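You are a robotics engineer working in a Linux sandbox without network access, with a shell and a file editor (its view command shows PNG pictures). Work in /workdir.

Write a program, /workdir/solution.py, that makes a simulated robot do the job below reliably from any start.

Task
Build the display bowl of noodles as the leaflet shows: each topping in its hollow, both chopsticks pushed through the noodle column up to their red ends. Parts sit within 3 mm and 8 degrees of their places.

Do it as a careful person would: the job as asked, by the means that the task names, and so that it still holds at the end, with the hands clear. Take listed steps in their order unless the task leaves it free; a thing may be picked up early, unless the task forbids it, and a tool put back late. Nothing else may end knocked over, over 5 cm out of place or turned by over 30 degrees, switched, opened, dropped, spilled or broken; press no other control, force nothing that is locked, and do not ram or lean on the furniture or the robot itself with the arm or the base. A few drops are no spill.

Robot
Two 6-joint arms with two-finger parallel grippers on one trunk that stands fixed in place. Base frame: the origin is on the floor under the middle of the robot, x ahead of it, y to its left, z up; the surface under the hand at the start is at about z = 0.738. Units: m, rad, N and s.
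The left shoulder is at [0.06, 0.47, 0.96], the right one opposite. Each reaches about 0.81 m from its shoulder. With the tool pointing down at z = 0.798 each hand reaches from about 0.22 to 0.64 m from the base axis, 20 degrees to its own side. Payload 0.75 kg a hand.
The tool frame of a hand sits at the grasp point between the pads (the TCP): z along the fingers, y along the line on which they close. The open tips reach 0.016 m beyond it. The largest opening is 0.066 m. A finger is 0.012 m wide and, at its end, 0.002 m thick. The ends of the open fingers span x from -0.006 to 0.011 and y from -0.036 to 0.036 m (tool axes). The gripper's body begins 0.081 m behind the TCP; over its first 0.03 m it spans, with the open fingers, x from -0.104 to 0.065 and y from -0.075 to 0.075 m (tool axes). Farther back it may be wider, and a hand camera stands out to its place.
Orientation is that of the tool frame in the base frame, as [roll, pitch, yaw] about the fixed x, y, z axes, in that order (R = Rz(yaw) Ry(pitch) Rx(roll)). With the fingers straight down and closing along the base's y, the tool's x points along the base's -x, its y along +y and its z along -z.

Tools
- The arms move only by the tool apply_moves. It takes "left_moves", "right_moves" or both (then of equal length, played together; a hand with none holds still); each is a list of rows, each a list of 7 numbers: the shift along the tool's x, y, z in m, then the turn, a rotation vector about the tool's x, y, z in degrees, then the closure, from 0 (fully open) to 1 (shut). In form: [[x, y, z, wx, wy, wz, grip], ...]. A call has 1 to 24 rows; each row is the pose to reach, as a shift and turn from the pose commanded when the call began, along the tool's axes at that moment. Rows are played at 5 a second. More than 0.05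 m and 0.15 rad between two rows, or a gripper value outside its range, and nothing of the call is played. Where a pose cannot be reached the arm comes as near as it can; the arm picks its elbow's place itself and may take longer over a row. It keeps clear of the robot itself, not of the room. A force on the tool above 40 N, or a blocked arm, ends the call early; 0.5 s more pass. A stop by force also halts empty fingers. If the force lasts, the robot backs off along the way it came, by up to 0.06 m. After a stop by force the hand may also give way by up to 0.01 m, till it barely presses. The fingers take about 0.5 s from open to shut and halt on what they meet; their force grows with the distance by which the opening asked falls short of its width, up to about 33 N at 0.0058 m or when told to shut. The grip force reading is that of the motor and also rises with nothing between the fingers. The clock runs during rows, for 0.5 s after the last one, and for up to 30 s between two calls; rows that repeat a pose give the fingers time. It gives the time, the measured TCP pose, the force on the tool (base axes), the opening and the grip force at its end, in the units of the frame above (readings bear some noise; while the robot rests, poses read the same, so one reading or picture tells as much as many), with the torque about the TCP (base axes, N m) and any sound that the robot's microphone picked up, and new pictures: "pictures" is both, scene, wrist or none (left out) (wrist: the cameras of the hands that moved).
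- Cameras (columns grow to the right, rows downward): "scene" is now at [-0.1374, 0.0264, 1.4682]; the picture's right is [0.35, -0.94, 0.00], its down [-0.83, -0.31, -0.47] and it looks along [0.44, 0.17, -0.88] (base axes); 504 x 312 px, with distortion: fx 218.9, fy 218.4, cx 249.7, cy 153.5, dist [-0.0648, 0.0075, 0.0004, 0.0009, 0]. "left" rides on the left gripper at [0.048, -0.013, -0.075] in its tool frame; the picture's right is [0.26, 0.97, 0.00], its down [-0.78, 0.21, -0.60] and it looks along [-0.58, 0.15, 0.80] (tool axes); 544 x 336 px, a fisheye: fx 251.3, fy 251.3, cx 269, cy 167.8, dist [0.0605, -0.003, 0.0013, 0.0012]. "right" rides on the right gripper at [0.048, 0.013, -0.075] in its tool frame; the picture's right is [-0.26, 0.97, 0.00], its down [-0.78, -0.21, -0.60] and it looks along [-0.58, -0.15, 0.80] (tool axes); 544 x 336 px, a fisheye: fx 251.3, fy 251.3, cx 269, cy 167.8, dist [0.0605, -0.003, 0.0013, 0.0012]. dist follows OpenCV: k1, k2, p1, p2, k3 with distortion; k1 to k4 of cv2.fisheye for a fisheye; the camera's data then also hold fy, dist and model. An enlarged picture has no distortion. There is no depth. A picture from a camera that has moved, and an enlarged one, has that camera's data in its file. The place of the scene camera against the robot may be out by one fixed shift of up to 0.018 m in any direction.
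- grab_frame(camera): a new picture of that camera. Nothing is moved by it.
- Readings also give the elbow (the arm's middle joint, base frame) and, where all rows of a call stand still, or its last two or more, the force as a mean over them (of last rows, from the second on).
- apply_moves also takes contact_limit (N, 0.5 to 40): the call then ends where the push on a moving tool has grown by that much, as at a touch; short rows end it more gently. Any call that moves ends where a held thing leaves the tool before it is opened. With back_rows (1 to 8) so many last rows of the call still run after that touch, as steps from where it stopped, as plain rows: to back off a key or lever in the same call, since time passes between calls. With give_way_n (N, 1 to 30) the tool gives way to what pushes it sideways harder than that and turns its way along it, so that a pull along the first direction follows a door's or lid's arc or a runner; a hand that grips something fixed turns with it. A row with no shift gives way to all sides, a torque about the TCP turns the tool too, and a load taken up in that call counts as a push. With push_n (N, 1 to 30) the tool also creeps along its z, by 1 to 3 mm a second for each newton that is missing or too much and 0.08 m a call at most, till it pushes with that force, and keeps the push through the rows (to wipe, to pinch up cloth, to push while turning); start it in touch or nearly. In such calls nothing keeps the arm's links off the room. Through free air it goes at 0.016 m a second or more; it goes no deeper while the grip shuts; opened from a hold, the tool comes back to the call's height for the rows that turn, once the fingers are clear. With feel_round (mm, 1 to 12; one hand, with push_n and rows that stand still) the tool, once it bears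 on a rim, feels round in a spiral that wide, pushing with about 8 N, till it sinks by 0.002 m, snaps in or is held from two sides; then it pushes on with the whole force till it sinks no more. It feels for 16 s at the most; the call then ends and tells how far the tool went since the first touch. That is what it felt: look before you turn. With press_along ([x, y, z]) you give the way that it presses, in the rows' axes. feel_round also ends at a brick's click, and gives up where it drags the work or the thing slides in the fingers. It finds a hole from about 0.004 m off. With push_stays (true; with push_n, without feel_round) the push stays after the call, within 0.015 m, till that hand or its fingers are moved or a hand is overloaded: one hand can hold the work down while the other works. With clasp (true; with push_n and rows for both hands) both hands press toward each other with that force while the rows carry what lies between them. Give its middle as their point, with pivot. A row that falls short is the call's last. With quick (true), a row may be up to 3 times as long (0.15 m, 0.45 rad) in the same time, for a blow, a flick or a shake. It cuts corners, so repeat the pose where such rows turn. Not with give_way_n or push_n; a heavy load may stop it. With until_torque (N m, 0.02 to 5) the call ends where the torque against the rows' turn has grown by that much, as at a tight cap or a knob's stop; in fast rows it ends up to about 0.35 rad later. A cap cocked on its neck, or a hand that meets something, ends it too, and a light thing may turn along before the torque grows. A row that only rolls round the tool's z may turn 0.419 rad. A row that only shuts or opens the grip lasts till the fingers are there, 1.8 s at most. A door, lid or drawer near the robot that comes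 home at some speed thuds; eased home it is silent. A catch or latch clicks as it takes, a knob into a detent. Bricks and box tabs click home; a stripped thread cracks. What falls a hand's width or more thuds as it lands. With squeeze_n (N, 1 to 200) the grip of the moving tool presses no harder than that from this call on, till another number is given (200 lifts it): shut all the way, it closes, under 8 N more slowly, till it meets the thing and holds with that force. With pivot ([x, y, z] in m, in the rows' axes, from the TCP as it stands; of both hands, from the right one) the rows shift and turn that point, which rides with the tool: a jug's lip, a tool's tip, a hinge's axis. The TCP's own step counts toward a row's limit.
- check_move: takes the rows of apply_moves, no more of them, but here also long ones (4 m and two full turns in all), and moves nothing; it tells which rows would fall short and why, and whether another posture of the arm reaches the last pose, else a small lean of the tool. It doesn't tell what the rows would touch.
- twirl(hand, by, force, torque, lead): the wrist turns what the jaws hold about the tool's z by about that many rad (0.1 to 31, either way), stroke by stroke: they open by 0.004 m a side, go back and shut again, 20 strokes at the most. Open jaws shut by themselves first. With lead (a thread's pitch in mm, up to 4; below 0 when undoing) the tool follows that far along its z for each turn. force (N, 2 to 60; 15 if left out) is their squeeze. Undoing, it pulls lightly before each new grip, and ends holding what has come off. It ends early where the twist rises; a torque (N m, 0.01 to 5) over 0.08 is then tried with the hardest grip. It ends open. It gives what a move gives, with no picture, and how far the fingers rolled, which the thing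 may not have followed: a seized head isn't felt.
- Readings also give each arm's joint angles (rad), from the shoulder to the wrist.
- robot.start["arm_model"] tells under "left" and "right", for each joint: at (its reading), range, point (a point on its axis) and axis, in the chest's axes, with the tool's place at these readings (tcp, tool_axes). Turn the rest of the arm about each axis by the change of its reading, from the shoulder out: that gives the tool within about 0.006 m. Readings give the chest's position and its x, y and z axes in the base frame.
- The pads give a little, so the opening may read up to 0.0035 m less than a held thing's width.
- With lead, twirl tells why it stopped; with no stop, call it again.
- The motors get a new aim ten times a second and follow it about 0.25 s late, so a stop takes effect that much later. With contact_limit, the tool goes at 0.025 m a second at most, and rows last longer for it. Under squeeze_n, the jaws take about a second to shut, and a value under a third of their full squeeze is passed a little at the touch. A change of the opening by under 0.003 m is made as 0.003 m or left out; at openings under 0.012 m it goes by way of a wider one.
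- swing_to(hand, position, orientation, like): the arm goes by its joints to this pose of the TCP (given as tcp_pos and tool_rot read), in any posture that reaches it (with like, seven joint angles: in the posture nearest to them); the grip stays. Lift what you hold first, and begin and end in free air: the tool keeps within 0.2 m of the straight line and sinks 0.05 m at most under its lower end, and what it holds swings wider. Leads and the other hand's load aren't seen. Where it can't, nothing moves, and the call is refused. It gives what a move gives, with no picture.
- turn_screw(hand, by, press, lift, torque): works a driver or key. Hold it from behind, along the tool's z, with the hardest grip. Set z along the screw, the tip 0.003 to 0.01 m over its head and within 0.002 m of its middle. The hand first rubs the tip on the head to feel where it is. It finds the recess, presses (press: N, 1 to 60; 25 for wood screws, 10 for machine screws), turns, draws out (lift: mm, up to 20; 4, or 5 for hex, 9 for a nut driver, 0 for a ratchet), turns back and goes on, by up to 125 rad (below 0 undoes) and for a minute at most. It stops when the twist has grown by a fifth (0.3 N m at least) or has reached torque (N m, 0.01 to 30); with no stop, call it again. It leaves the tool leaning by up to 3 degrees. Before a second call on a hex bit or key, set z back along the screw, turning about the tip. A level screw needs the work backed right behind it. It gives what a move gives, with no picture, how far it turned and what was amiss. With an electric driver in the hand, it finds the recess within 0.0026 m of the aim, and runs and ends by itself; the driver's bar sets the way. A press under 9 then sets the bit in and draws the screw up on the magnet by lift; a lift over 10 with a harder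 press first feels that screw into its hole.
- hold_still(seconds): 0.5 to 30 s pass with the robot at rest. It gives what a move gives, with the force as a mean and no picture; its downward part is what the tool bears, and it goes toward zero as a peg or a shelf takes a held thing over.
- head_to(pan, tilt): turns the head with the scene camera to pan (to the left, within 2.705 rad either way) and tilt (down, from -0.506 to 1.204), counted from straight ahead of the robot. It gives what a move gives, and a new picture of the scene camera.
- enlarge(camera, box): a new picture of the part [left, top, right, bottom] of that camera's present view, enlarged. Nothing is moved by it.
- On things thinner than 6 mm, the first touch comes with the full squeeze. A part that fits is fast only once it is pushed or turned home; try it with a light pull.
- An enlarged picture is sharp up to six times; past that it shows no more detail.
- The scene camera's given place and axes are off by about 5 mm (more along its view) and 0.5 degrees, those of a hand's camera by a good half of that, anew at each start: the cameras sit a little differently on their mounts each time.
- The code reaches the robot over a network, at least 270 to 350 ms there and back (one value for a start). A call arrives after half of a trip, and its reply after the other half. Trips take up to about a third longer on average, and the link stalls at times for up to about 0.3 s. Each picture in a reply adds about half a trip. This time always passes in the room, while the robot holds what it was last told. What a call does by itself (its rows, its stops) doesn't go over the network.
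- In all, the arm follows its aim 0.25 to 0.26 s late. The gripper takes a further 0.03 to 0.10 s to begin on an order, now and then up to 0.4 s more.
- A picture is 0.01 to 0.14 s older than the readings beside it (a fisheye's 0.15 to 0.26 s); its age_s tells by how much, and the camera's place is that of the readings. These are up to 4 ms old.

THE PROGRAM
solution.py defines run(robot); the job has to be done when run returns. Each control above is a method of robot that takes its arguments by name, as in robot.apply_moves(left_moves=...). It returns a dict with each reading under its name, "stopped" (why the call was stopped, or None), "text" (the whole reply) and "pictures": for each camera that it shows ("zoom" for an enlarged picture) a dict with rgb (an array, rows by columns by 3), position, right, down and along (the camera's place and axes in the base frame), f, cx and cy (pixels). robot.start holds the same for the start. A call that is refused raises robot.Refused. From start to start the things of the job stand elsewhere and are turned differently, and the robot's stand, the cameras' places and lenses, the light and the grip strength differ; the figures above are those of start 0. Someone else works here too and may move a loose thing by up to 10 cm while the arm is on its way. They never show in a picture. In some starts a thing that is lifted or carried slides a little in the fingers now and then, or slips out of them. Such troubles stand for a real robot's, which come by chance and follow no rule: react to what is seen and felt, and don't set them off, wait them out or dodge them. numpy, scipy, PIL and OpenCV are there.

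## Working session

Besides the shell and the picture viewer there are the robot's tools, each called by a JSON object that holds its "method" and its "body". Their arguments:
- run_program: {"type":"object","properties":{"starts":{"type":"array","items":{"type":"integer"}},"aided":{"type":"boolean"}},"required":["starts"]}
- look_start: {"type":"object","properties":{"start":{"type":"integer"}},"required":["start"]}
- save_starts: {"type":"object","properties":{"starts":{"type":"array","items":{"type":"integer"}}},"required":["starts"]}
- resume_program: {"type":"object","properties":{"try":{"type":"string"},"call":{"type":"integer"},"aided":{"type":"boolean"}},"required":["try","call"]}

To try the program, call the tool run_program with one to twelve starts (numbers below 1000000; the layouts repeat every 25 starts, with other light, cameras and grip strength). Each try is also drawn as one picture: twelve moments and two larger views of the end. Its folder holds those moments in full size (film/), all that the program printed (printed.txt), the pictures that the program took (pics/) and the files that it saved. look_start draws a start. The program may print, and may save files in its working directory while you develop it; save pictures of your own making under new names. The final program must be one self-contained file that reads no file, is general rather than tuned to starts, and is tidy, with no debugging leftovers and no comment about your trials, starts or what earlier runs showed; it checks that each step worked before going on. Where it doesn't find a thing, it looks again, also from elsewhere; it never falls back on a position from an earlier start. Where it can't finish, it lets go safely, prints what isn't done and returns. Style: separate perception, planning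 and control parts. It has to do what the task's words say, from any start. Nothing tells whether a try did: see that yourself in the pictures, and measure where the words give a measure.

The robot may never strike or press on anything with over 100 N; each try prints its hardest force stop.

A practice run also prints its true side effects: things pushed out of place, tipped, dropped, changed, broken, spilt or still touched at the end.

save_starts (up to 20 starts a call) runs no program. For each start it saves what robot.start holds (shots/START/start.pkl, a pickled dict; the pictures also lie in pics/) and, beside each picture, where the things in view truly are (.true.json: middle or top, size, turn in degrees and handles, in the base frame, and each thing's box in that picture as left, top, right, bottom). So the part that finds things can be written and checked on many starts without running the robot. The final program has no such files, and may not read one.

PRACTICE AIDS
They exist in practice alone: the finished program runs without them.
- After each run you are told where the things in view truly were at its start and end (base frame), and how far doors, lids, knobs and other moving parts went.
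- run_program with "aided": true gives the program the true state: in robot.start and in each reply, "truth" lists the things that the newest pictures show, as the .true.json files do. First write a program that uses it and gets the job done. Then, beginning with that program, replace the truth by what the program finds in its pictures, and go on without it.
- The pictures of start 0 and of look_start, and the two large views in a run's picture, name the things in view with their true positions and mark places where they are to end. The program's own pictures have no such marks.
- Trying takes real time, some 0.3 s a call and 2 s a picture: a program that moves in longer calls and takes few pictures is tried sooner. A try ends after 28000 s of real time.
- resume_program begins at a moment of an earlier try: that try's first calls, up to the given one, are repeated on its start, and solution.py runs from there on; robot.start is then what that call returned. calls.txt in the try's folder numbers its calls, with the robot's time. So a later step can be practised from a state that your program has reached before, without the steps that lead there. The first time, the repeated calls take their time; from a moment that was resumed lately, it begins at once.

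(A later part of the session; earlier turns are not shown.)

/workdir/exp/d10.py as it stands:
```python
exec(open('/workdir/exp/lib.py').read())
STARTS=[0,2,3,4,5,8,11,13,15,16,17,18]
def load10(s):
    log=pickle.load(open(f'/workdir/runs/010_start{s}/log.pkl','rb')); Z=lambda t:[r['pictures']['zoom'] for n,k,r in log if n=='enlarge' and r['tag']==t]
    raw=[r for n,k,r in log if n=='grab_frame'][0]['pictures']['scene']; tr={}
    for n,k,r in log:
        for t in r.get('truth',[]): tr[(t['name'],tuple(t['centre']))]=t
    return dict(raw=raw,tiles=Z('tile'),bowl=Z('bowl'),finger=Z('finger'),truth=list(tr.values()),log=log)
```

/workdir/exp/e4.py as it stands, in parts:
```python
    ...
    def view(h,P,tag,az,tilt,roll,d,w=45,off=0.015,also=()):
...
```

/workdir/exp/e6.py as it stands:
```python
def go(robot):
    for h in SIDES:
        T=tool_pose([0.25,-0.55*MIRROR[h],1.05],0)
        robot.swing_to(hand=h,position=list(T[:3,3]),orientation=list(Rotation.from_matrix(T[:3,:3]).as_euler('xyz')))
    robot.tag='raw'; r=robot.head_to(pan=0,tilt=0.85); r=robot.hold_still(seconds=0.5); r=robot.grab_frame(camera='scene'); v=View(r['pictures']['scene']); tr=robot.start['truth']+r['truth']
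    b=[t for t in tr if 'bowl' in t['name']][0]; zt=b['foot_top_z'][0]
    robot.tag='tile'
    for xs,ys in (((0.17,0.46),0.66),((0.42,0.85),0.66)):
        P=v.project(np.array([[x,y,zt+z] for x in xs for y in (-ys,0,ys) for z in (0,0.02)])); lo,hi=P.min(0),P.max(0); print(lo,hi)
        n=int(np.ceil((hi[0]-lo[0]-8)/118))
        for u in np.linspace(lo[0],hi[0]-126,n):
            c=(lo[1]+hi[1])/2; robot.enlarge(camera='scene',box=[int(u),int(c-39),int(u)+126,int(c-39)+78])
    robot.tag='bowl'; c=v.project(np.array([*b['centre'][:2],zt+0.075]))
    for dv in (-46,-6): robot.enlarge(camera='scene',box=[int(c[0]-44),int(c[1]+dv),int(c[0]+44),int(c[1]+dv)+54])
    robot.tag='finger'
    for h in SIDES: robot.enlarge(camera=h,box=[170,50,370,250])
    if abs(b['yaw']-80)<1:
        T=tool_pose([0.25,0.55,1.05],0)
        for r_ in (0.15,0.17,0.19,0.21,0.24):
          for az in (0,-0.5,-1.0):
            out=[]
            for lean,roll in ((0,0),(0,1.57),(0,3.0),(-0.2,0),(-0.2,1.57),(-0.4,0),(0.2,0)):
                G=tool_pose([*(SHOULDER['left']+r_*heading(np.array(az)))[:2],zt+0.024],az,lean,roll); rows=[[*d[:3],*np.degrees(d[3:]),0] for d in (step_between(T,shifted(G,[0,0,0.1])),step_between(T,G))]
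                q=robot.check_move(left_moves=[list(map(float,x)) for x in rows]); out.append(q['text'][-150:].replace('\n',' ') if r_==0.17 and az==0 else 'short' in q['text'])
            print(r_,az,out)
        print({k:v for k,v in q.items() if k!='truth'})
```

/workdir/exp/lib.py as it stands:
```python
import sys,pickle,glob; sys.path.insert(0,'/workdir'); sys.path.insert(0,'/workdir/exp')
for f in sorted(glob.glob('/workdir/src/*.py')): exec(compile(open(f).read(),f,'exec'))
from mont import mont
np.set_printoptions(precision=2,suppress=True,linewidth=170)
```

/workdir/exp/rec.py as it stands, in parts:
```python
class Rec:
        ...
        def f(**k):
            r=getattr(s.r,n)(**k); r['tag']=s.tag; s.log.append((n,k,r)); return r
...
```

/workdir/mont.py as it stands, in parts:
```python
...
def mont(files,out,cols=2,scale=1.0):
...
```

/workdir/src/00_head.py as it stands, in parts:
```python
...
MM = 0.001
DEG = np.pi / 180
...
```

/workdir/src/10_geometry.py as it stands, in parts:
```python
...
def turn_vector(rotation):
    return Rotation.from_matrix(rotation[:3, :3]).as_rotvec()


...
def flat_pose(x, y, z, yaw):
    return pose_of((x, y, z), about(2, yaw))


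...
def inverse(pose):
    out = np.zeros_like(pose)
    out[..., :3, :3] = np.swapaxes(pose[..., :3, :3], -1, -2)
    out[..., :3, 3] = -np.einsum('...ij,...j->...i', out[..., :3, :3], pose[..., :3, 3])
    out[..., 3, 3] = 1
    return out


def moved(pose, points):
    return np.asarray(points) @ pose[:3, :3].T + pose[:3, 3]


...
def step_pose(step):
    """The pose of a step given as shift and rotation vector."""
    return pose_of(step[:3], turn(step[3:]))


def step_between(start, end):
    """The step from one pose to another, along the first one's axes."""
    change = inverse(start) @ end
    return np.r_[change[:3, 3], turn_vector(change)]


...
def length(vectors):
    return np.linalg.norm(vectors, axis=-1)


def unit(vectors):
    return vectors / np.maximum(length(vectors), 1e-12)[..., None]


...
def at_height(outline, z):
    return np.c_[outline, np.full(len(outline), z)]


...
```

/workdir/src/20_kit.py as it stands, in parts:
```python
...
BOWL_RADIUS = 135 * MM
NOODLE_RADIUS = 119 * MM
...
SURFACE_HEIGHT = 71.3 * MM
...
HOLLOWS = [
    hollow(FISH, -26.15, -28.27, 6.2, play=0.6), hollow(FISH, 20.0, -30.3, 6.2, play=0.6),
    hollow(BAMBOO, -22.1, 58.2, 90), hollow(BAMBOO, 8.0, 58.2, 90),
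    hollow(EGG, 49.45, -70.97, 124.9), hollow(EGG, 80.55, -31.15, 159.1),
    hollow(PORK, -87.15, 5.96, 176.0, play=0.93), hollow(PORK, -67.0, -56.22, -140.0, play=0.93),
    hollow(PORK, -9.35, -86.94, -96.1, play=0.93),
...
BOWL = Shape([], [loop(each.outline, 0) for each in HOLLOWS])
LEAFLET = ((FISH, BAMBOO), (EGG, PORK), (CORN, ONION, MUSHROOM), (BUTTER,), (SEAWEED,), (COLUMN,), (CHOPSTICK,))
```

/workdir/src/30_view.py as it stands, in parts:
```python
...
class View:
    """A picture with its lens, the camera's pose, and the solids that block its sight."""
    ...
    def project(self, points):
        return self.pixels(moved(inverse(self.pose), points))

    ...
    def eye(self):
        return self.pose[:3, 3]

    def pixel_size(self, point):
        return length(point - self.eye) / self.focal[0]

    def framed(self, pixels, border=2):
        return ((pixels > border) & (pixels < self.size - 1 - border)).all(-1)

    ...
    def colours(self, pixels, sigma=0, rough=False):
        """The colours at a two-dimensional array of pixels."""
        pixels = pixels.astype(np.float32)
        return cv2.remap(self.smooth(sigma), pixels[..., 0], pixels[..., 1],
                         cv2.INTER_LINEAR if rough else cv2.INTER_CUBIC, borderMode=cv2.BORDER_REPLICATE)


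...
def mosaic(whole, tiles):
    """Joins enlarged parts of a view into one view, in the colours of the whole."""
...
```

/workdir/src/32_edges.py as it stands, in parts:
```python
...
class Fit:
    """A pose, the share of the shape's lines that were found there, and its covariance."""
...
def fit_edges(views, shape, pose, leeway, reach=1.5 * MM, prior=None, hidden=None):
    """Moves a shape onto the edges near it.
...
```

View /workdir/pics/a.png

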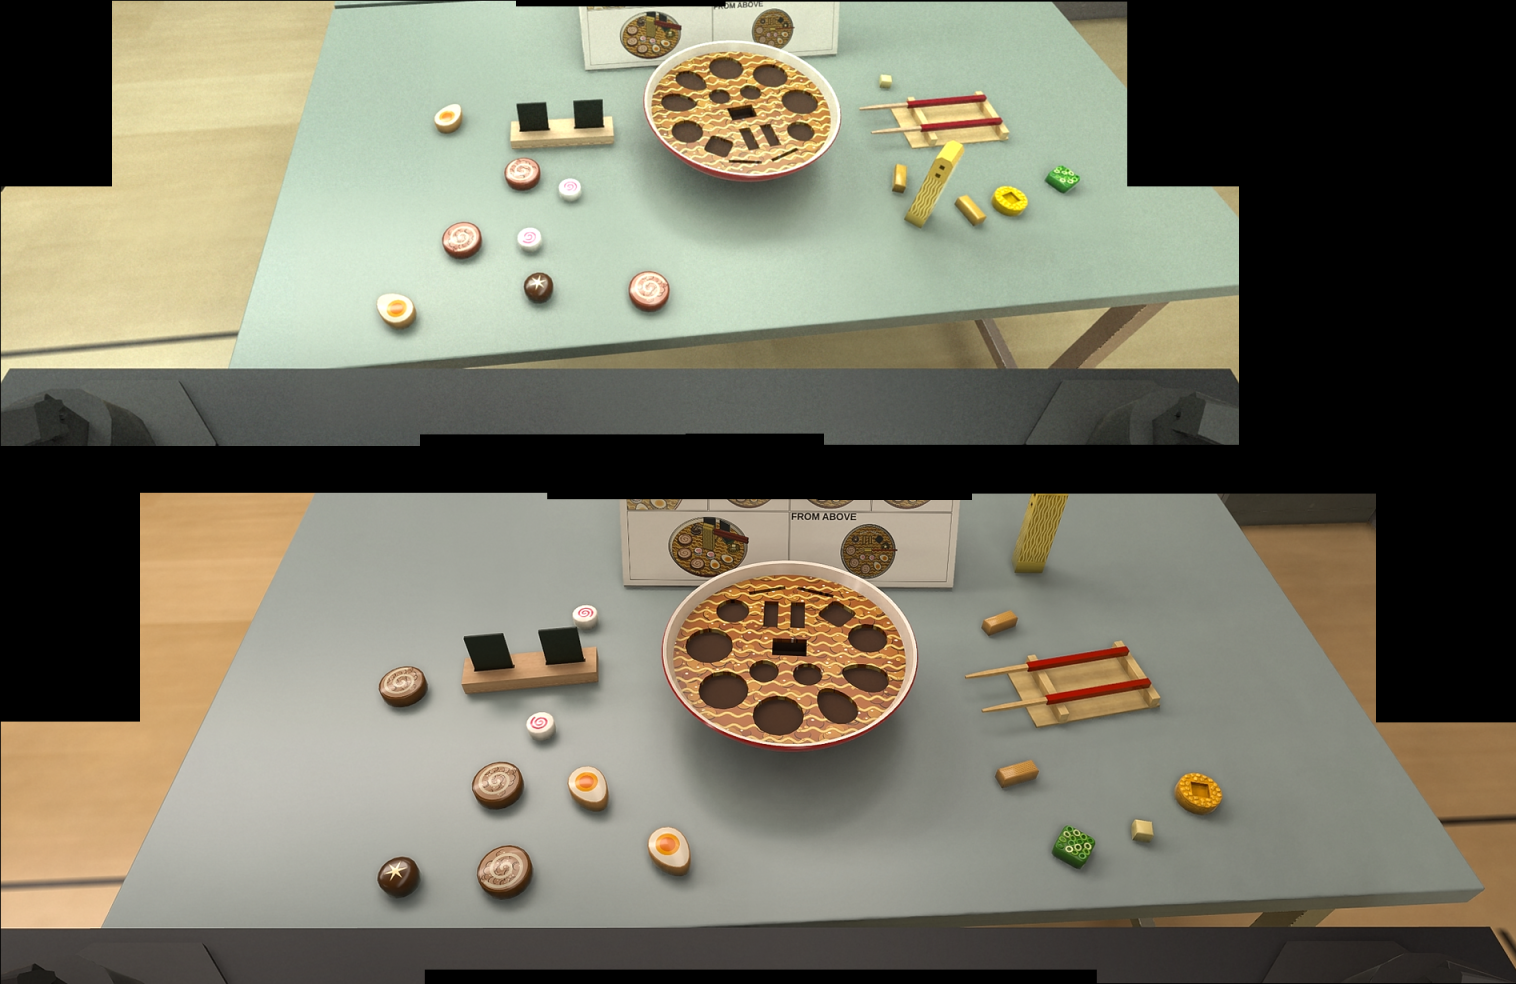

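```bash
cd /workdir
cat > src/34_bowl.py <<'E'
# ======================================================================================
# Perception: the bowl
# ======================================================================================

def flat_grid(half, step):
    """Points of a square grid in the plane z = 0; rows run along y and columns along x."""
    run = np.arange(-round(half / step), round(half / step) + 1) * step
    return np.stack([*np.meshgrid(run, run), np.zeros((len(run), len(run)))], -1)


def flat_picture(view, pose, half, step):
    """A view laid flat on the plane z = 0 of a pose, and where it shows that plane."""
    pixels = view.project(moved(pose, flat_grid(half, step)))
    blur = 0.45 * step / view.pixel_size(pose[:3, 3])
    return view.colours(pixels, round(blur, 1) if blur > 0.6 else 0), view.framed(pixels)


def hollows_picture(half, step):
    """Where the bowl has hollows, on the grid of flat_picture."""
    picture = np.zeros(flat_grid(half, step).shape[:2], np.uint8)
    for each in HOLLOWS:
        corners = (each.outline * MM / step + round(half / step)) * 16
        cv2.fillConvexPoly(picture, np.round(corners).astype(np.int32), 255, cv2.LINE_AA, 4)
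    return picture / np.float32(255)


def match_turned(picture, pattern, step, yaws):
    """The best score, and the pose in a flat picture, of a pattern tried at many yaws."""
    middle = (len(pattern) - 1) / 2
    found = []
    for yaw in yaws:
        turned = cv2.warpAffine(pattern, cv2.getRotationMatrix2D((middle, middle), -yaw / DEG, 1), pattern.shape)
        _, score, _, corner = cv2.minMaxLoc(cv2.matchTemplate(picture, turned, cv2.TM_CCORR_NORMED))
        found.append((score, flat_pose(*(np.array(corner) + middle - (len(picture) - 1) / 2) * step, 0, yaw)))
    return max(found, key=lambda pair: pair[0])


def fine_detail(image, valid, low, high):
    """An image without its grain and its shading, with even contrast; zero where not valid."""
    weight = valid.astype(np.float32)

    def mean(values, sigma):
        return cv2.GaussianBlur(values * weight, (0, 0), sigma) / (cv2.GaussianBlur(weight, (0, 0), sigma) + 1e-4)

    detail = mean(image, low) - mean(image, high)
    return weight * detail / np.sqrt(mean(detail ** 2, 2 * high) + 9.0)


def spot_empty_bowl(view, height):
    """The rough pose of the bowl, by the dark hollows in its surface."""
    step, middle = 3 * MM, flat_pose(0.47, 0, height, 0)
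    picture, valid = flat_picture(view, middle, 0.5, step)
    inside = length(flat_grid(BOWL_RADIUS, step)) < BOWL_RADIUS - 3 * MM
    pattern = fine_detail(-100 * hollows_picture(BOWL_RADIUS, step), inside, 1.0, 8)
    detail = fine_detail(picture[..., 0], valid, 1.0, 8) + np.float32(0.05)
    score, pose = match_turned(detail, pattern, step, np.arange(0, 360, 4) * DEG)
    return Fit(middle @ pose, score)


def fit_empty_bowl(views, rough):
    """The exact pose of the bowl, by the edges of its hollows."""
    leeway = np.r_[np.full(3, 20 * MM), 1 * DEG, 1 * DEG, 5 * DEG]
    fit = fit_edges(views, BOWL, rough, leeway, 7 * MM)
    return fit_edges(views, BOWL, fit.pose, leeway, 2 * MM)


class Noodles:
    """The pattern on the bowl's surface as a map, by which any camera can place the bowl."""
    HALF = 128 * MM
    STAGES = ((1.0 * MM, 20), (0.4 * MM, 14))

    def __init__(self, views, bowl):
        self.maps = []
        for step, _ in self.STAGES:
            layers = [self.flatten(view, bowl, step) for view in views]
            self.maps.append(sum(detail for detail, _ in layers) / np.maximum(sum(valid for _, valid in layers), 1))

    def flatten(self, view, bowl, step, covered=None, beyond=0.0):
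        half = self.HALF + beyond
        picture, valid = flat_picture(view, bowl, half, step)
        if not beyond:
            valid &= length(flat_grid(half, step)) < NOODLE_RADIUS
        if step < 0.5 * MM:
            valid &= cv2.dilate(hollows_picture(half, step), np.ones((3, 3))) < 0.01
        if covered is not None:
            hidden = covered(view, moved(bowl, flat_grid(half, 2 * MM))).astype(np.float32)
            valid &= cv2.resize(hidden, valid.shape) < 0.01
        green = picture[..., 1]
        return fine_detail(green, valid, max(0.8, 0.5 * MM / step), 2.5 * MM / step + 1).astype(np.float32), valid

    def matches(self, view, bowl, stage, reach, covered):
        """Spots on the map, and the pixels at which the view shows them."""
        step, size = self.STAGES[stage]
        known, span = self.maps[stage], int(np.ceil(reach / step)) + 1
        seen, valid = self.flatten(view, bowl, step, covered, span * step if stage == 0 else 0.0)
        if stage:
            seen, valid = np.pad(seen, span), np.pad(valid, span)
        spots, shifts = [], []
        for row, column in itertools.product(range(size, len(known) - size, size), repeat=2):
            patch = known[row - size:row + size + 1, column - size:column + size + 1]
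            window = np.s_[row - size:row + size + 2 * span + 1, column - size:column + size + 2 * span + 1]
            if (patch != 0).mean() < 0.6 or valid[window].mean() < (0.5 if stage else 0.2):
                continue
            scores = cv2.matchTemplate(seen[window] + np.float32(0.01), patch, cv2.TM_CCORR_NORMED)
            _, best, _, (x, y) = cv2.minMaxLoc(scores)
            if best < (0.65 if stage else 0.5) or not 0 < min(x, y) <= max(x, y) < 2 * span:
                continue
            slope_y, slope_x = np.gradient(scores[y - 1:y + 2, x - 1:x + 2])
            cross = (slope_x[2, 1] - slope_x[0, 1]) / 2
            bend = np.array([[scores[y, x - 1] + scores[y, x + 1] - 2 * best, cross],
                             [cross, scores[y - 1, x] + scores[y + 1, x] - 2 * best]])
            fraction = -np.linalg.solve(bend - 1e-6 * np.eye(2), [slope_x[1, 1], slope_y[1, 1]])
            if np.abs(fraction).max() < 1:
                spots.append((np.array([column, row]) - (len(known) - 1) / 2) * step)
                shifts.append((np.array([x, y]) - span + fraction) * step)
        return np.reshape(spots, (-1, 2)), np.reshape(shifts, (-1, 2))

    def locate(self, view, bowl, leeway, reach=3 * MM, covered=None):
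        """The bowl's pose from a guess; the support is the number of spots that agree."""
        prior, agreed, spread = bowl, 0, None
        rounds = [(0, reach, 3 * MM), (0, 6 * MM, 1.2 * MM)] * (reach > 4 * MM)
        for stage, span, slack in rounds + [(1, 3.5 * MM, 0.8 * MM), (1, 1.2 * MM, 0.35 * MM)]:
            spots, shifts = self.matches(view, bowl, stage, span, covered)
            if len(spots) < 5:
                return Fit(prior, 0)
            _, good = cv2.estimateAffinePartial2D(spots / MM, (spots + shifts) / MM, ransacReprojThreshold=slack / MM)
            good = good.ravel() > 0
            if good.sum() < 5:
                return Fit(prior, 0)
            spots, shown, guess = at_height(spots, 0), moved(bowl, at_height(spots + shifts, 0)), bowl
            if stage:
                good[:] = True

            def misses(step):
                pose = guess @ step_pose(step)
                apart = np.cross(unit(moved(pose, spots[good]) - view.eye), shown[good] - view.eye)
                return np.r_[apart.ravel() / (0.4 * slack), step_between(prior, pose) / leeway]

            result = least_squares(misses, np.zeros(6), loss='cauchy', x_scale=[MM] * 3 + [DEG] * 3, max_nfev=20)
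            bowl = guess @ step_pose(result.x)
            agreed = int((length(result.fun[:-6].reshape(-1, 3)) < 2).sum())
            spread = np.linalg.inv(result.jac.T @ result.jac + 1e-9 * np.eye(6))
        return Fit(bowl, agreed, spread)

    def spot(self, view, near, reach):
        """The rough pose of the bowl, turned any way, within a reach of where it was."""
        step = self.STAGES[0][0]
        seen, _ = self.flatten(view, near, step, beyond=reach)
        score, pose = match_turned(seen + np.float32(0.05), self.maps[0].astype(np.float32), step,
                                   np.arange(0, 360, 2) * DEG)
        return Fit(near @ pose, score)


E
cat > exp/t_bowl.py <<'E'
exec(open('/workdir/exp/d10.py').read()); import time
out={}; maps={}; ims=[]
for s in STARTS:
    d=load10(s); raw=View(d['raw']); b=[t for t in d['truth'] if 'bowl' in t['name']][0]; B=flat_pose(*b['centre'][:2],b['foot_top_z'][0]+SURFACE_HEIGHT,b['yaw']*DEG)
    t0=time.time(); f=spot_empty_bowl(raw,0.81); Z=[View(z) for z in d['bowl']]; g=fit_empty_bowl(Z,f.pose); t1=time.time(); N=Noodles(Z,g.pose); t2=time.time()
    m=mosaic(raw,d['tiles']); N0=maps.setdefault(0,N); h=N.locate(m,g.pose@flat_pose(.01,-.012,0,.04),np.r_[.05,.05,.01,.01,.01,.2],0.03); t3=time.time(); k=N0.locate(m,g.pose,np.r_[.05,.05,.01,.01,.01,.2])
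    print(s,round(f.support,2),round(g.support,2),(g.pose-B)[:3,3]*1e3,turn_vector(g.pose@inverse(B))/DEG,'| loc',h.support,step_between(g.pose,h.pose)*[1e3,1e3,1e3,57,57,57],k.support,np.round([t1-t0,t2-t1,t3-t2],1))
    out[s]=g.pose; ims.append(cv2.resize(np.clip(128+50*N.maps[1],0,255).astype(np.uint8),(400,400),interpolation=cv2.INTER_AREA)[...,None].repeat(3,2))
pickle.dump(out,open('/workdir/exp/bowl10.pkl','wb')); mont(ims[:4],'pics/a.png',4,1)
E
python3 exp/t_bowl.py
```

```text
Traceback (most recent call last):
  File "/workdir/exp/t_bowl.py", line 6, in <module>
    m=mosaic(raw,d['tiles']); N0=maps.setdefault(0,N); h=N.locate(m,g.pose@flat_pose(.01,-.012,0,.04),np.r_[.05,.05,.01,.01,.01,.2],0.03); t3=time.time(); k=N0.locate(m,g.pose,np.r_[.05,.05,.01,.01,.01,.2])
                                                         ~~~~~~~~^^^^^^^^^^^^^^^^^^^^^^^^^^^^^^^^^^^^^^^^^^^^^^^^^^^^^^^^^^^^^^^^^^^^^^^^
  File "/workdir/src/34_bowl.py", line 123, in locate
    spots, shifts = self.matches(view, bowl, stage, span, covered)
                    ~~~~~~~~~~~~^^^^^^^^^^^^^^^^^^^^^^^^^^^^^^^^^^
  File "/workdir/src/34_bowl.py", line 104, in matches
    scores = cv2.matchTemplate(seen[window] + np.float32(0.01), patch, cv2.TM_CCORR_NORMED)
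cv2.error: OpenCV(4.12.0) /io/opencv/modules/imgproc/src/templmatch.cpp:1168: error: (-215:Assertion failed) (depth == CV_8U || depth == CV_32F) && type == _templ.type() && _img.dims() <= 2 in function 'matchTemplate'
```

```bash
cd /workdir && ls src exp && wc -l src/*
```

```text
exp:
arm7.pkl
armfit.py
ba.py
ba7.pkl
bowlmap.png
carve.py
d10.py
e1.py
e2.py
e3.py
e4.py
e5.py
e6.py
fr.py
geo.py
geo2.py
holl.pkl
kin0.py
lag.pkl
lag.py
lag2.py
lay.py
lib.py
rec.py
rim.pkl
s1.py
s2.py
s3.py
s4.py
s5.py
s6.py
s7.py
sfit.py
shape.py
show.py
t_bowl.py
vis0.py

src:
00_head.py
10_geometry.py
15_shape.py
20_kit.py
25_kinematics.py
30_view.py
32_edges.py
34_bowl.py
   24 src/00_head.py
  165 src/10_geometry.py
   28 src/15_shape.py
  141 src/20_kit.py
   72 src/25_kinematics.py
  115 src/30_view.py
  123 src/32_edges.py
  153 src/34_bowl.py
  821 total
```

```bash
cd /workdir && cat src/00_head.py src/10_geometry.py src/15_shape.py src/20_kit.py
```

```text
"""Builds the display bowl of noodles with a two-armed robot.

The file has these parts: geometry, the kit and the robot as models, perception,
planning, control, and the job itself. All lengths are in metres and all poses are
4 x 4 matrices in the table frame: the base frame as the head camera sees it, levelled.
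"""
import itertools
from dataclasses import dataclass, field

import cv2
import numpy as np
from scipy.optimize import least_squares
from scipy.spatial import ConvexHull
from scipy.spatial.transform import Rotation

MM = 0.001
DEG = np.pi / 180
UP = np.array([0.0, 0.0, 1.0])


class Trouble(Exception):
    """A step did not work out; the text says what was seen or felt."""


# ======================================================================================
# Geometry
# ======================================================================================

def pose_of(position=(0, 0, 0), rotation=None):
    pose = np.eye(4)
    pose[:3, 3] = position
    if rotation is not None:
        pose[:3, :3] = rotation
    return pose


def turn(vector):
    """The rotation matrix of a rotation vector."""
    return cv2.Rodrigues(np.asarray(vector, float))[0]


def turn_vector(rotation):
    return Rotation.from_matrix(rotation[:3, :3]).as_rotvec()


def about(axis, angle):
    """Rotation matrices about the x (0), y (1) or z (2) axis, for any array of angles."""
    angle = np.asarray(angle, float)
    i, j = (axis + 1) % 3, (axis + 2) % 3
    rotation = np.zeros(angle.shape + (3, 3))
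    rotation[..., axis, axis] = 1
    rotation[..., i, i] = rotation[..., j, j] = np.cos(angle)
    rotation[..., j, i] = np.sin(angle)
    rotation[..., i, j] = -np.sin(angle)
    return rotation


def flat_pose(x, y, z, yaw):
    return pose_of((x, y, z), about(2, yaw))


def yaw_of(pose):
    return np.arctan2(pose[1, 0], pose[0, 0])


def tilt_of(pose):
    return np.arccos(np.clip(pose[2, 2], -1, 1))


def wrap(angle, period=2 * np.pi):
    return (angle + period / 2) % period - period / 2


def inverse(pose):
    out = np.zeros_like(pose)
    out[..., :3, :3] = np.swapaxes(pose[..., :3, :3], -1, -2)
    out[..., :3, 3] = -np.einsum('...ij,...j->...i', out[..., :3, :3], pose[..., :3, 3])
    out[..., 3, 3] = 1
    return out


def moved(pose, points):
    return np.asarray(points) @ pose[:3, :3].T + pose[:3, 3]


def shifted(pose, shift):
    out = pose.copy()
    out[..., :3, 3] += shift
    return out


def step_pose(step):
    """The pose of a step given as shift and rotation vector."""
    return pose_of(step[:3], turn(step[3:]))


def step_between(start, end):
    """The step from one pose to another, along the first one's axes."""
    change = inverse(start) @ end
    return np.r_[change[:3, 3], turn_vector(change)]


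def blend(start, end, share):
    return start @ step_pose(step_between(start, end) * share)


def length(vectors):
    return np.linalg.norm(vectors, axis=-1)


def unit(vectors):
    return vectors / np.maximum(length(vectors), 1e-12)[..., None]


def heading(angle):
    return np.stack([np.cos(angle), np.sin(angle), np.zeros_like(angle)], -1)


class Hull:
    """A convex solid with its face planes and its edges."""

    def __init__(self, corners):
        hull = ConvexHull(corners)
        self.corners = np.asarray(corners, float)[hull.vertices]
        planes = hull.equations
        same = np.abs(planes[:, None] - planes[None]).max(-1) < 1e-6
        face = same.argmax(1)
        self.planes = planes[np.unique(face)]
        self.edges = []
        for index, (triangle, others) in enumerate(zip(hull.simplices, hull.neighbors)):
            for corner, other in enumerate(others):
                if other > index and face[other] != face[index]:
                    a, b = hull.points[np.delete(triangle, corner)]
                    self.edges.append((a, b, planes[index, :3], planes[other, :3]))

    def distance(self, points):
        """Signed distance to the faces; a little short of the truth off the corners."""
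        return (points @ self.planes[:, :3].T + self.planes[:, 3]).max(-1)

    def hides(self, eye, points, margin=0.0):
        """Whether the solid, grown by the margin, lies between the eye and the points."""
        start = self.planes[:, :3] @ eye + self.planes[:, 3] - margin
        slope = (points - eye) @ self.planes[:, :3].T
        with np.errstate(divide='ignore', invalid='ignore'):
            cross = -start / slope
        enter = np.where(slope < 0, cross, 0).max(-1)
        leave = np.where(slope >= 0, cross, 1).min(-1)
        return np.maximum(enter, 0) < np.minimum(leave, 1)


def box_corners(low, high):
    return np.array(list(itertools.product(*zip(low, high))), float)


def box(low, high):
    """A box between two corners given in millimetres."""
    return Hull(box_corners(low, high) * MM)


def ring(radius, sides=16, phase=0.0):
    return radius * heading(np.arange(sides) * 2 * np.pi / sides + phase)[:, :2]


def rectangle(along, across):
    return np.array([[1, 1], [-1, 1], [-1, -1], [1, -1]]) * [along / 2, across / 2]


def outward(outline):
    """The outward normals of the sides of an anticlockwise outline."""
    side = np.roll(outline, -1, 0) - outline
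    return unit(np.c_[side[:, 1], -side[:, 0]])


def grown(outline, by):
    """An outline with each side moved outward."""
    after = outward(outline)
    before = np.roll(after, 1, 0)
    return outline + by * (before + after) / (1 + (before * after).sum(1))[:, None]


def at_height(outline, z):
    return np.c_[outline, np.full(len(outline), z)]


def loft(outline, levels):
    """A solid from an outline and (height, inset) pairs, all in millimetres."""
    return Hull(np.vstack([at_height(grown(outline, -inset), z) for z, inset in levels]) * MM)


class Shape:
    """What a thing looks like: convex solids, and lines that are drawn on it.

    Each mark is a chain of points in millimetres with the normal of the face it lies on.
    Edges inside the outline show only on solids with flat-shaded faces.
    """

    def __init__(self, solids, marks=(), flat=False):
        self.solids = solids
        edges = [(*edge, flat and edge[2] @ edge[3] < 0.8) for solid in solids for edge in solid.edges]
        for chain, normal in marks:
            edges += [(a * MM, b * MM, normal, normal, True) for a, b in zip(chain, chain[1:])]
        self.ends = np.array([edge[:2] for edge in edges])
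        self.normals = np.array([edge[2:4] for edge in edges], float)
        self.sharp = np.array([edge[4] for edge in edges])
        self.corners = np.vstack([solid.corners for solid in solids] or [self.ends[:, 0]])

    def lines(self, eye):
        """The ends of the lines that face an eye."""
        facing = np.einsum('efk,ek->ef', self.normals, eye - self.ends[:, 0]) > 0
        return self.ends[np.where(self.sharp, facing.any(1), facing[:, 0] != facing[:, 1])]


def loop(outline, z):
    """A closed mark on a level face."""
    return at_height(np.vstack([outline, outline[:1]]), z), UP


# ======================================================================================
# The kit as a model (sizes in millimetres; each part's origin is the middle of its foot)
# ======================================================================================

def sixteen_sides(radius):
    return ring(radius, 16, np.pi / 16)


def egg_outline(half_length, half_width):
    angle = np.arange(20) * np.pi / 10
    return np.c_[half_length * np.cos(angle), half_width * np.sin(angle) * (1 - 0.2 * np.cos(angle))]


def cut_square(side, cut):
    quarter = np.array([[side / 2, side / 2 - cut], [side / 2 - cut, side / 2]])
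    return np.vstack([quarter @ about(2, k * np.pi / 2)[:2, :2].T for k in range(4)])


def bevelled(outline, height, bevel, inset):
    return loft(outline, [(0, 0), (height - bevel, 0), (height, inset)])


def spiral(radius, pitch, width, z, until):
    angle = np.arange(-50, until, 12) * DEG
    middle = radius - pitch * angle / (2 * np.pi)
    return [(at_height((middle + side)[:, None] * heading(angle)[:, :2], z), UP) for side in (width / 2, -width / 2)]


def square_rod(sections):
    """A rod along x from (x, side) pairs."""
    return Hull(np.vstack([np.c_[np.full(4, x), rectangle(side, side)] for x, side in sections]) * MM)


@dataclass(eq=False)
class Kind:
    """A kind of part.

    turns: in how many equal turns about z it fills its place. looks: in how many it
    looks the same. grips: the directions across which it can be held. grip_at: where
    along x and z the fingertips take it. rest: its origin's height over the table.
    """
    name: str
    count: int
    outline: np.ndarray
    shape: Shape
    turns: int
    looks: int
    grips: tuple
    grip_at: tuple = (0.0, 8.5 * MM)
    rest: float = 0.0

    @property
    def height(self):
        return self.shape.corners[:, 2].max()

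    @property
    def radius(self):
        return length(self.outline).max() * MM

    def width(self, direction):
        return np.ptp(self.outline @ heading(direction)[:2]) * MM


def topping(name, count, outline, top, marks, turns, looks, grips, **more):
    return Kind(name, count, outline, Shape([bevelled(outline, *top)], marks), turns, looks, grips, **more)


ALL_FLATS = tuple(np.arange(8) * np.pi / 8)
SQUARE_FLATS = (0.0, np.pi / 2)
ACROSS = (np.pi / 2,)
HOLE_HEIGHTS = (101.0, 116.0)
RECESS_FLOOR = 9.6 * MM

FISH = topping('fish cake', 2, sixteen_sides(15), (15.6, 1.1, 1.1), spiral(8.89, 4.49, 2.25, 15.6, 480),
               16, 1, ALL_FLATS)
BAMBOO = topping('bamboo shoot', 2, rectangle(40, 15), (16.6, 2.0, 1.5), [], 2, 2, SQUARE_FLATS)
EGG = topping('egg half', 2, egg_outline(25, 18), (17.6, 1.0, 0.9),
              [loop(egg_outline(23.9, 16.75), 17.6)] + [loop(ring(r, 32) - [4.47, 0], 17.6) for r in (11.73, 7.65)],
              1, 1, ACROSS, grip_at=(-3.9 * MM, 9.0 * MM))
PORK = topping('pork slice', 3, sixteen_sides(25), (15.6, 1.1, 1.1),
               [loop(ring(22.37, 48), 15.6)] + spiral(19.29, 9.7, 3.0, 15.6, 560), 16, 1, ALL_FLATS)
ONION = topping('spring onion', 1, cut_square(32, 3.6), (14.6, 2.4, 1.6), [], 4, 4, SQUARE_FLATS)
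BUTTER = topping('butter cube', 1, rectangle(16, 16), (15.6, 1.6, 1.5), [], 4, 4, SQUARE_FLATS,
                 grip_at=(0.0, 9.5 * MM))
CORN = Kind('sweetcorn', 1, sixteen_sides(21), Shape(
    [loft(sixteen_sides(21), [(0, 0), (14.55, 0)])],
    [loop(sixteen_sides(21), 14.55), loop(rectangle(17.66, 17.66), 14.55)]), 4, 4, ALL_FLATS)
MUSHROOM = Kind('mushroom', 1, sixteen_sides(18), Shape(
    [loft(sixteen_sides(18), [(0, 0), (13.5, 0), (17.1, 2.1), (20, 6)])],
    [loop(ring(1, 12) * np.tile([11.36, 2.77], 6)[:, None], 20)]), 16, 2, ALL_FLATS)
SEAWEED = Kind('seaweed sheet', 2, rectangle(42, 4), Shape(
    [bevelled(rectangle(42, 4), 68, 1.5, 0.85)], flat=True), 2, 2, ACROSS, (0.0, 48 * MM), 4 * MM)
COLUMN = Kind('noodle column', 1, rectangle(36, 24), Shape(
    [Hull(np.vstack([at_height(rectangle(36, across), z) for z, across in ((0, 24), (122.7, 24), (131, 12.4))]) * MM)],
    [(np.c_[np.full(5, 18 * end), loop(rectangle(6.5, 6.5) + [0, z], 0)[0][:, :2]], np.array([end, 0.0, 0.0]))
     for end in (1, -1) for z in HOLE_HEIGHTS], flat=True), 2, 2, SQUARE_FLATS, (0.0, 108 * MM))
CHOPSTICK = Kind('chopstick', 2, rectangle(200, 8) + [20, 0], Shape(
    [square_rod([(0, 8), (120, 8)]), square_rod([(0, 5.5), (-50, 5.5), (-80, 3)])], flat=True),
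    1, 1, ACROSS, (45 * MM, -2.5 * MM), 22 * MM)

TOPPINGS = (FISH, BAMBOO, EGG, PORK, CORN, ONION, MUSHROOM, BUTTER)
KINDS = TOPPINGS + (SEAWEED, COLUMN, CHOPSTICK)

BOWL_RADIUS = 135 * MM
NOODLE_RADIUS = 119 * MM
RIM_HEIGHT = 13.7 * MM
SURFACE_HEIGHT = 71.3 * MM


@dataclass(eq=False)
class Hollow:
    """A place in the bowl, whose origin is the middle of the noodles' surface."""
    kind: Kind
    mouth: np.ndarray
    depth: float
    play: float

    @property
    def outline(self):
        return moved(self.mouth, at_height(grown(self.kind.outline, self.play), 0) * MM)[:, :2] / MM


def hollow(kind, x, y, yaw, depth=5.0, play=0.5):
    return Hollow(kind, flat_pose(x * MM, y * MM, 0, yaw * DEG), depth * MM, play)


HOLLOWS = [
    hollow(FISH, -26.15, -28.27, 6.2, play=0.6), hollow(FISH, 20.0, -30.3, 6.2, play=0.6),
    hollow(BAMBOO, -22.1, 58.2, 90), hollow(BAMBOO, 8.0, 58.2, 90),
    hollow(EGG, 49.45, -70.97, 124.9), hollow(EGG, 80.55, -31.15, 159.1),
    hollow(PORK, -87.15, 5.96, 176.0, play=0.93), hollow(PORK, -67.0, -56.22, -140.0, play=0.93),
    hollow(PORK, -9.35, -86.94, -96.1, play=0.93),
    hollow(CORN, 85.55, 25.91, 16.85, play=0.84), hollow(ONION, 52.3, 62.3, 50),
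    hollow(MUSHROOM, -65.4, 61.02, 5.3, play=0.7),
    hollow(SEAWEED, 27.6, 96.6, -16.1, depth=14), hollow(SEAWEED, -27.6, 96.6, 16.1, depth=14),
    hollow(COLUMN, -0.05, 7.9, 0, depth=18)]
BOWL = Shape([], [loop(each.outline, 0) for each in HOLLOWS])

LEAFLET = ((FISH, BAMBOO), (EGG, PORK), (CORN, ONION, MUSHROOM), (BUTTER,), (SEAWEED,), (COLUMN,), (CHOPSTICK,))
```

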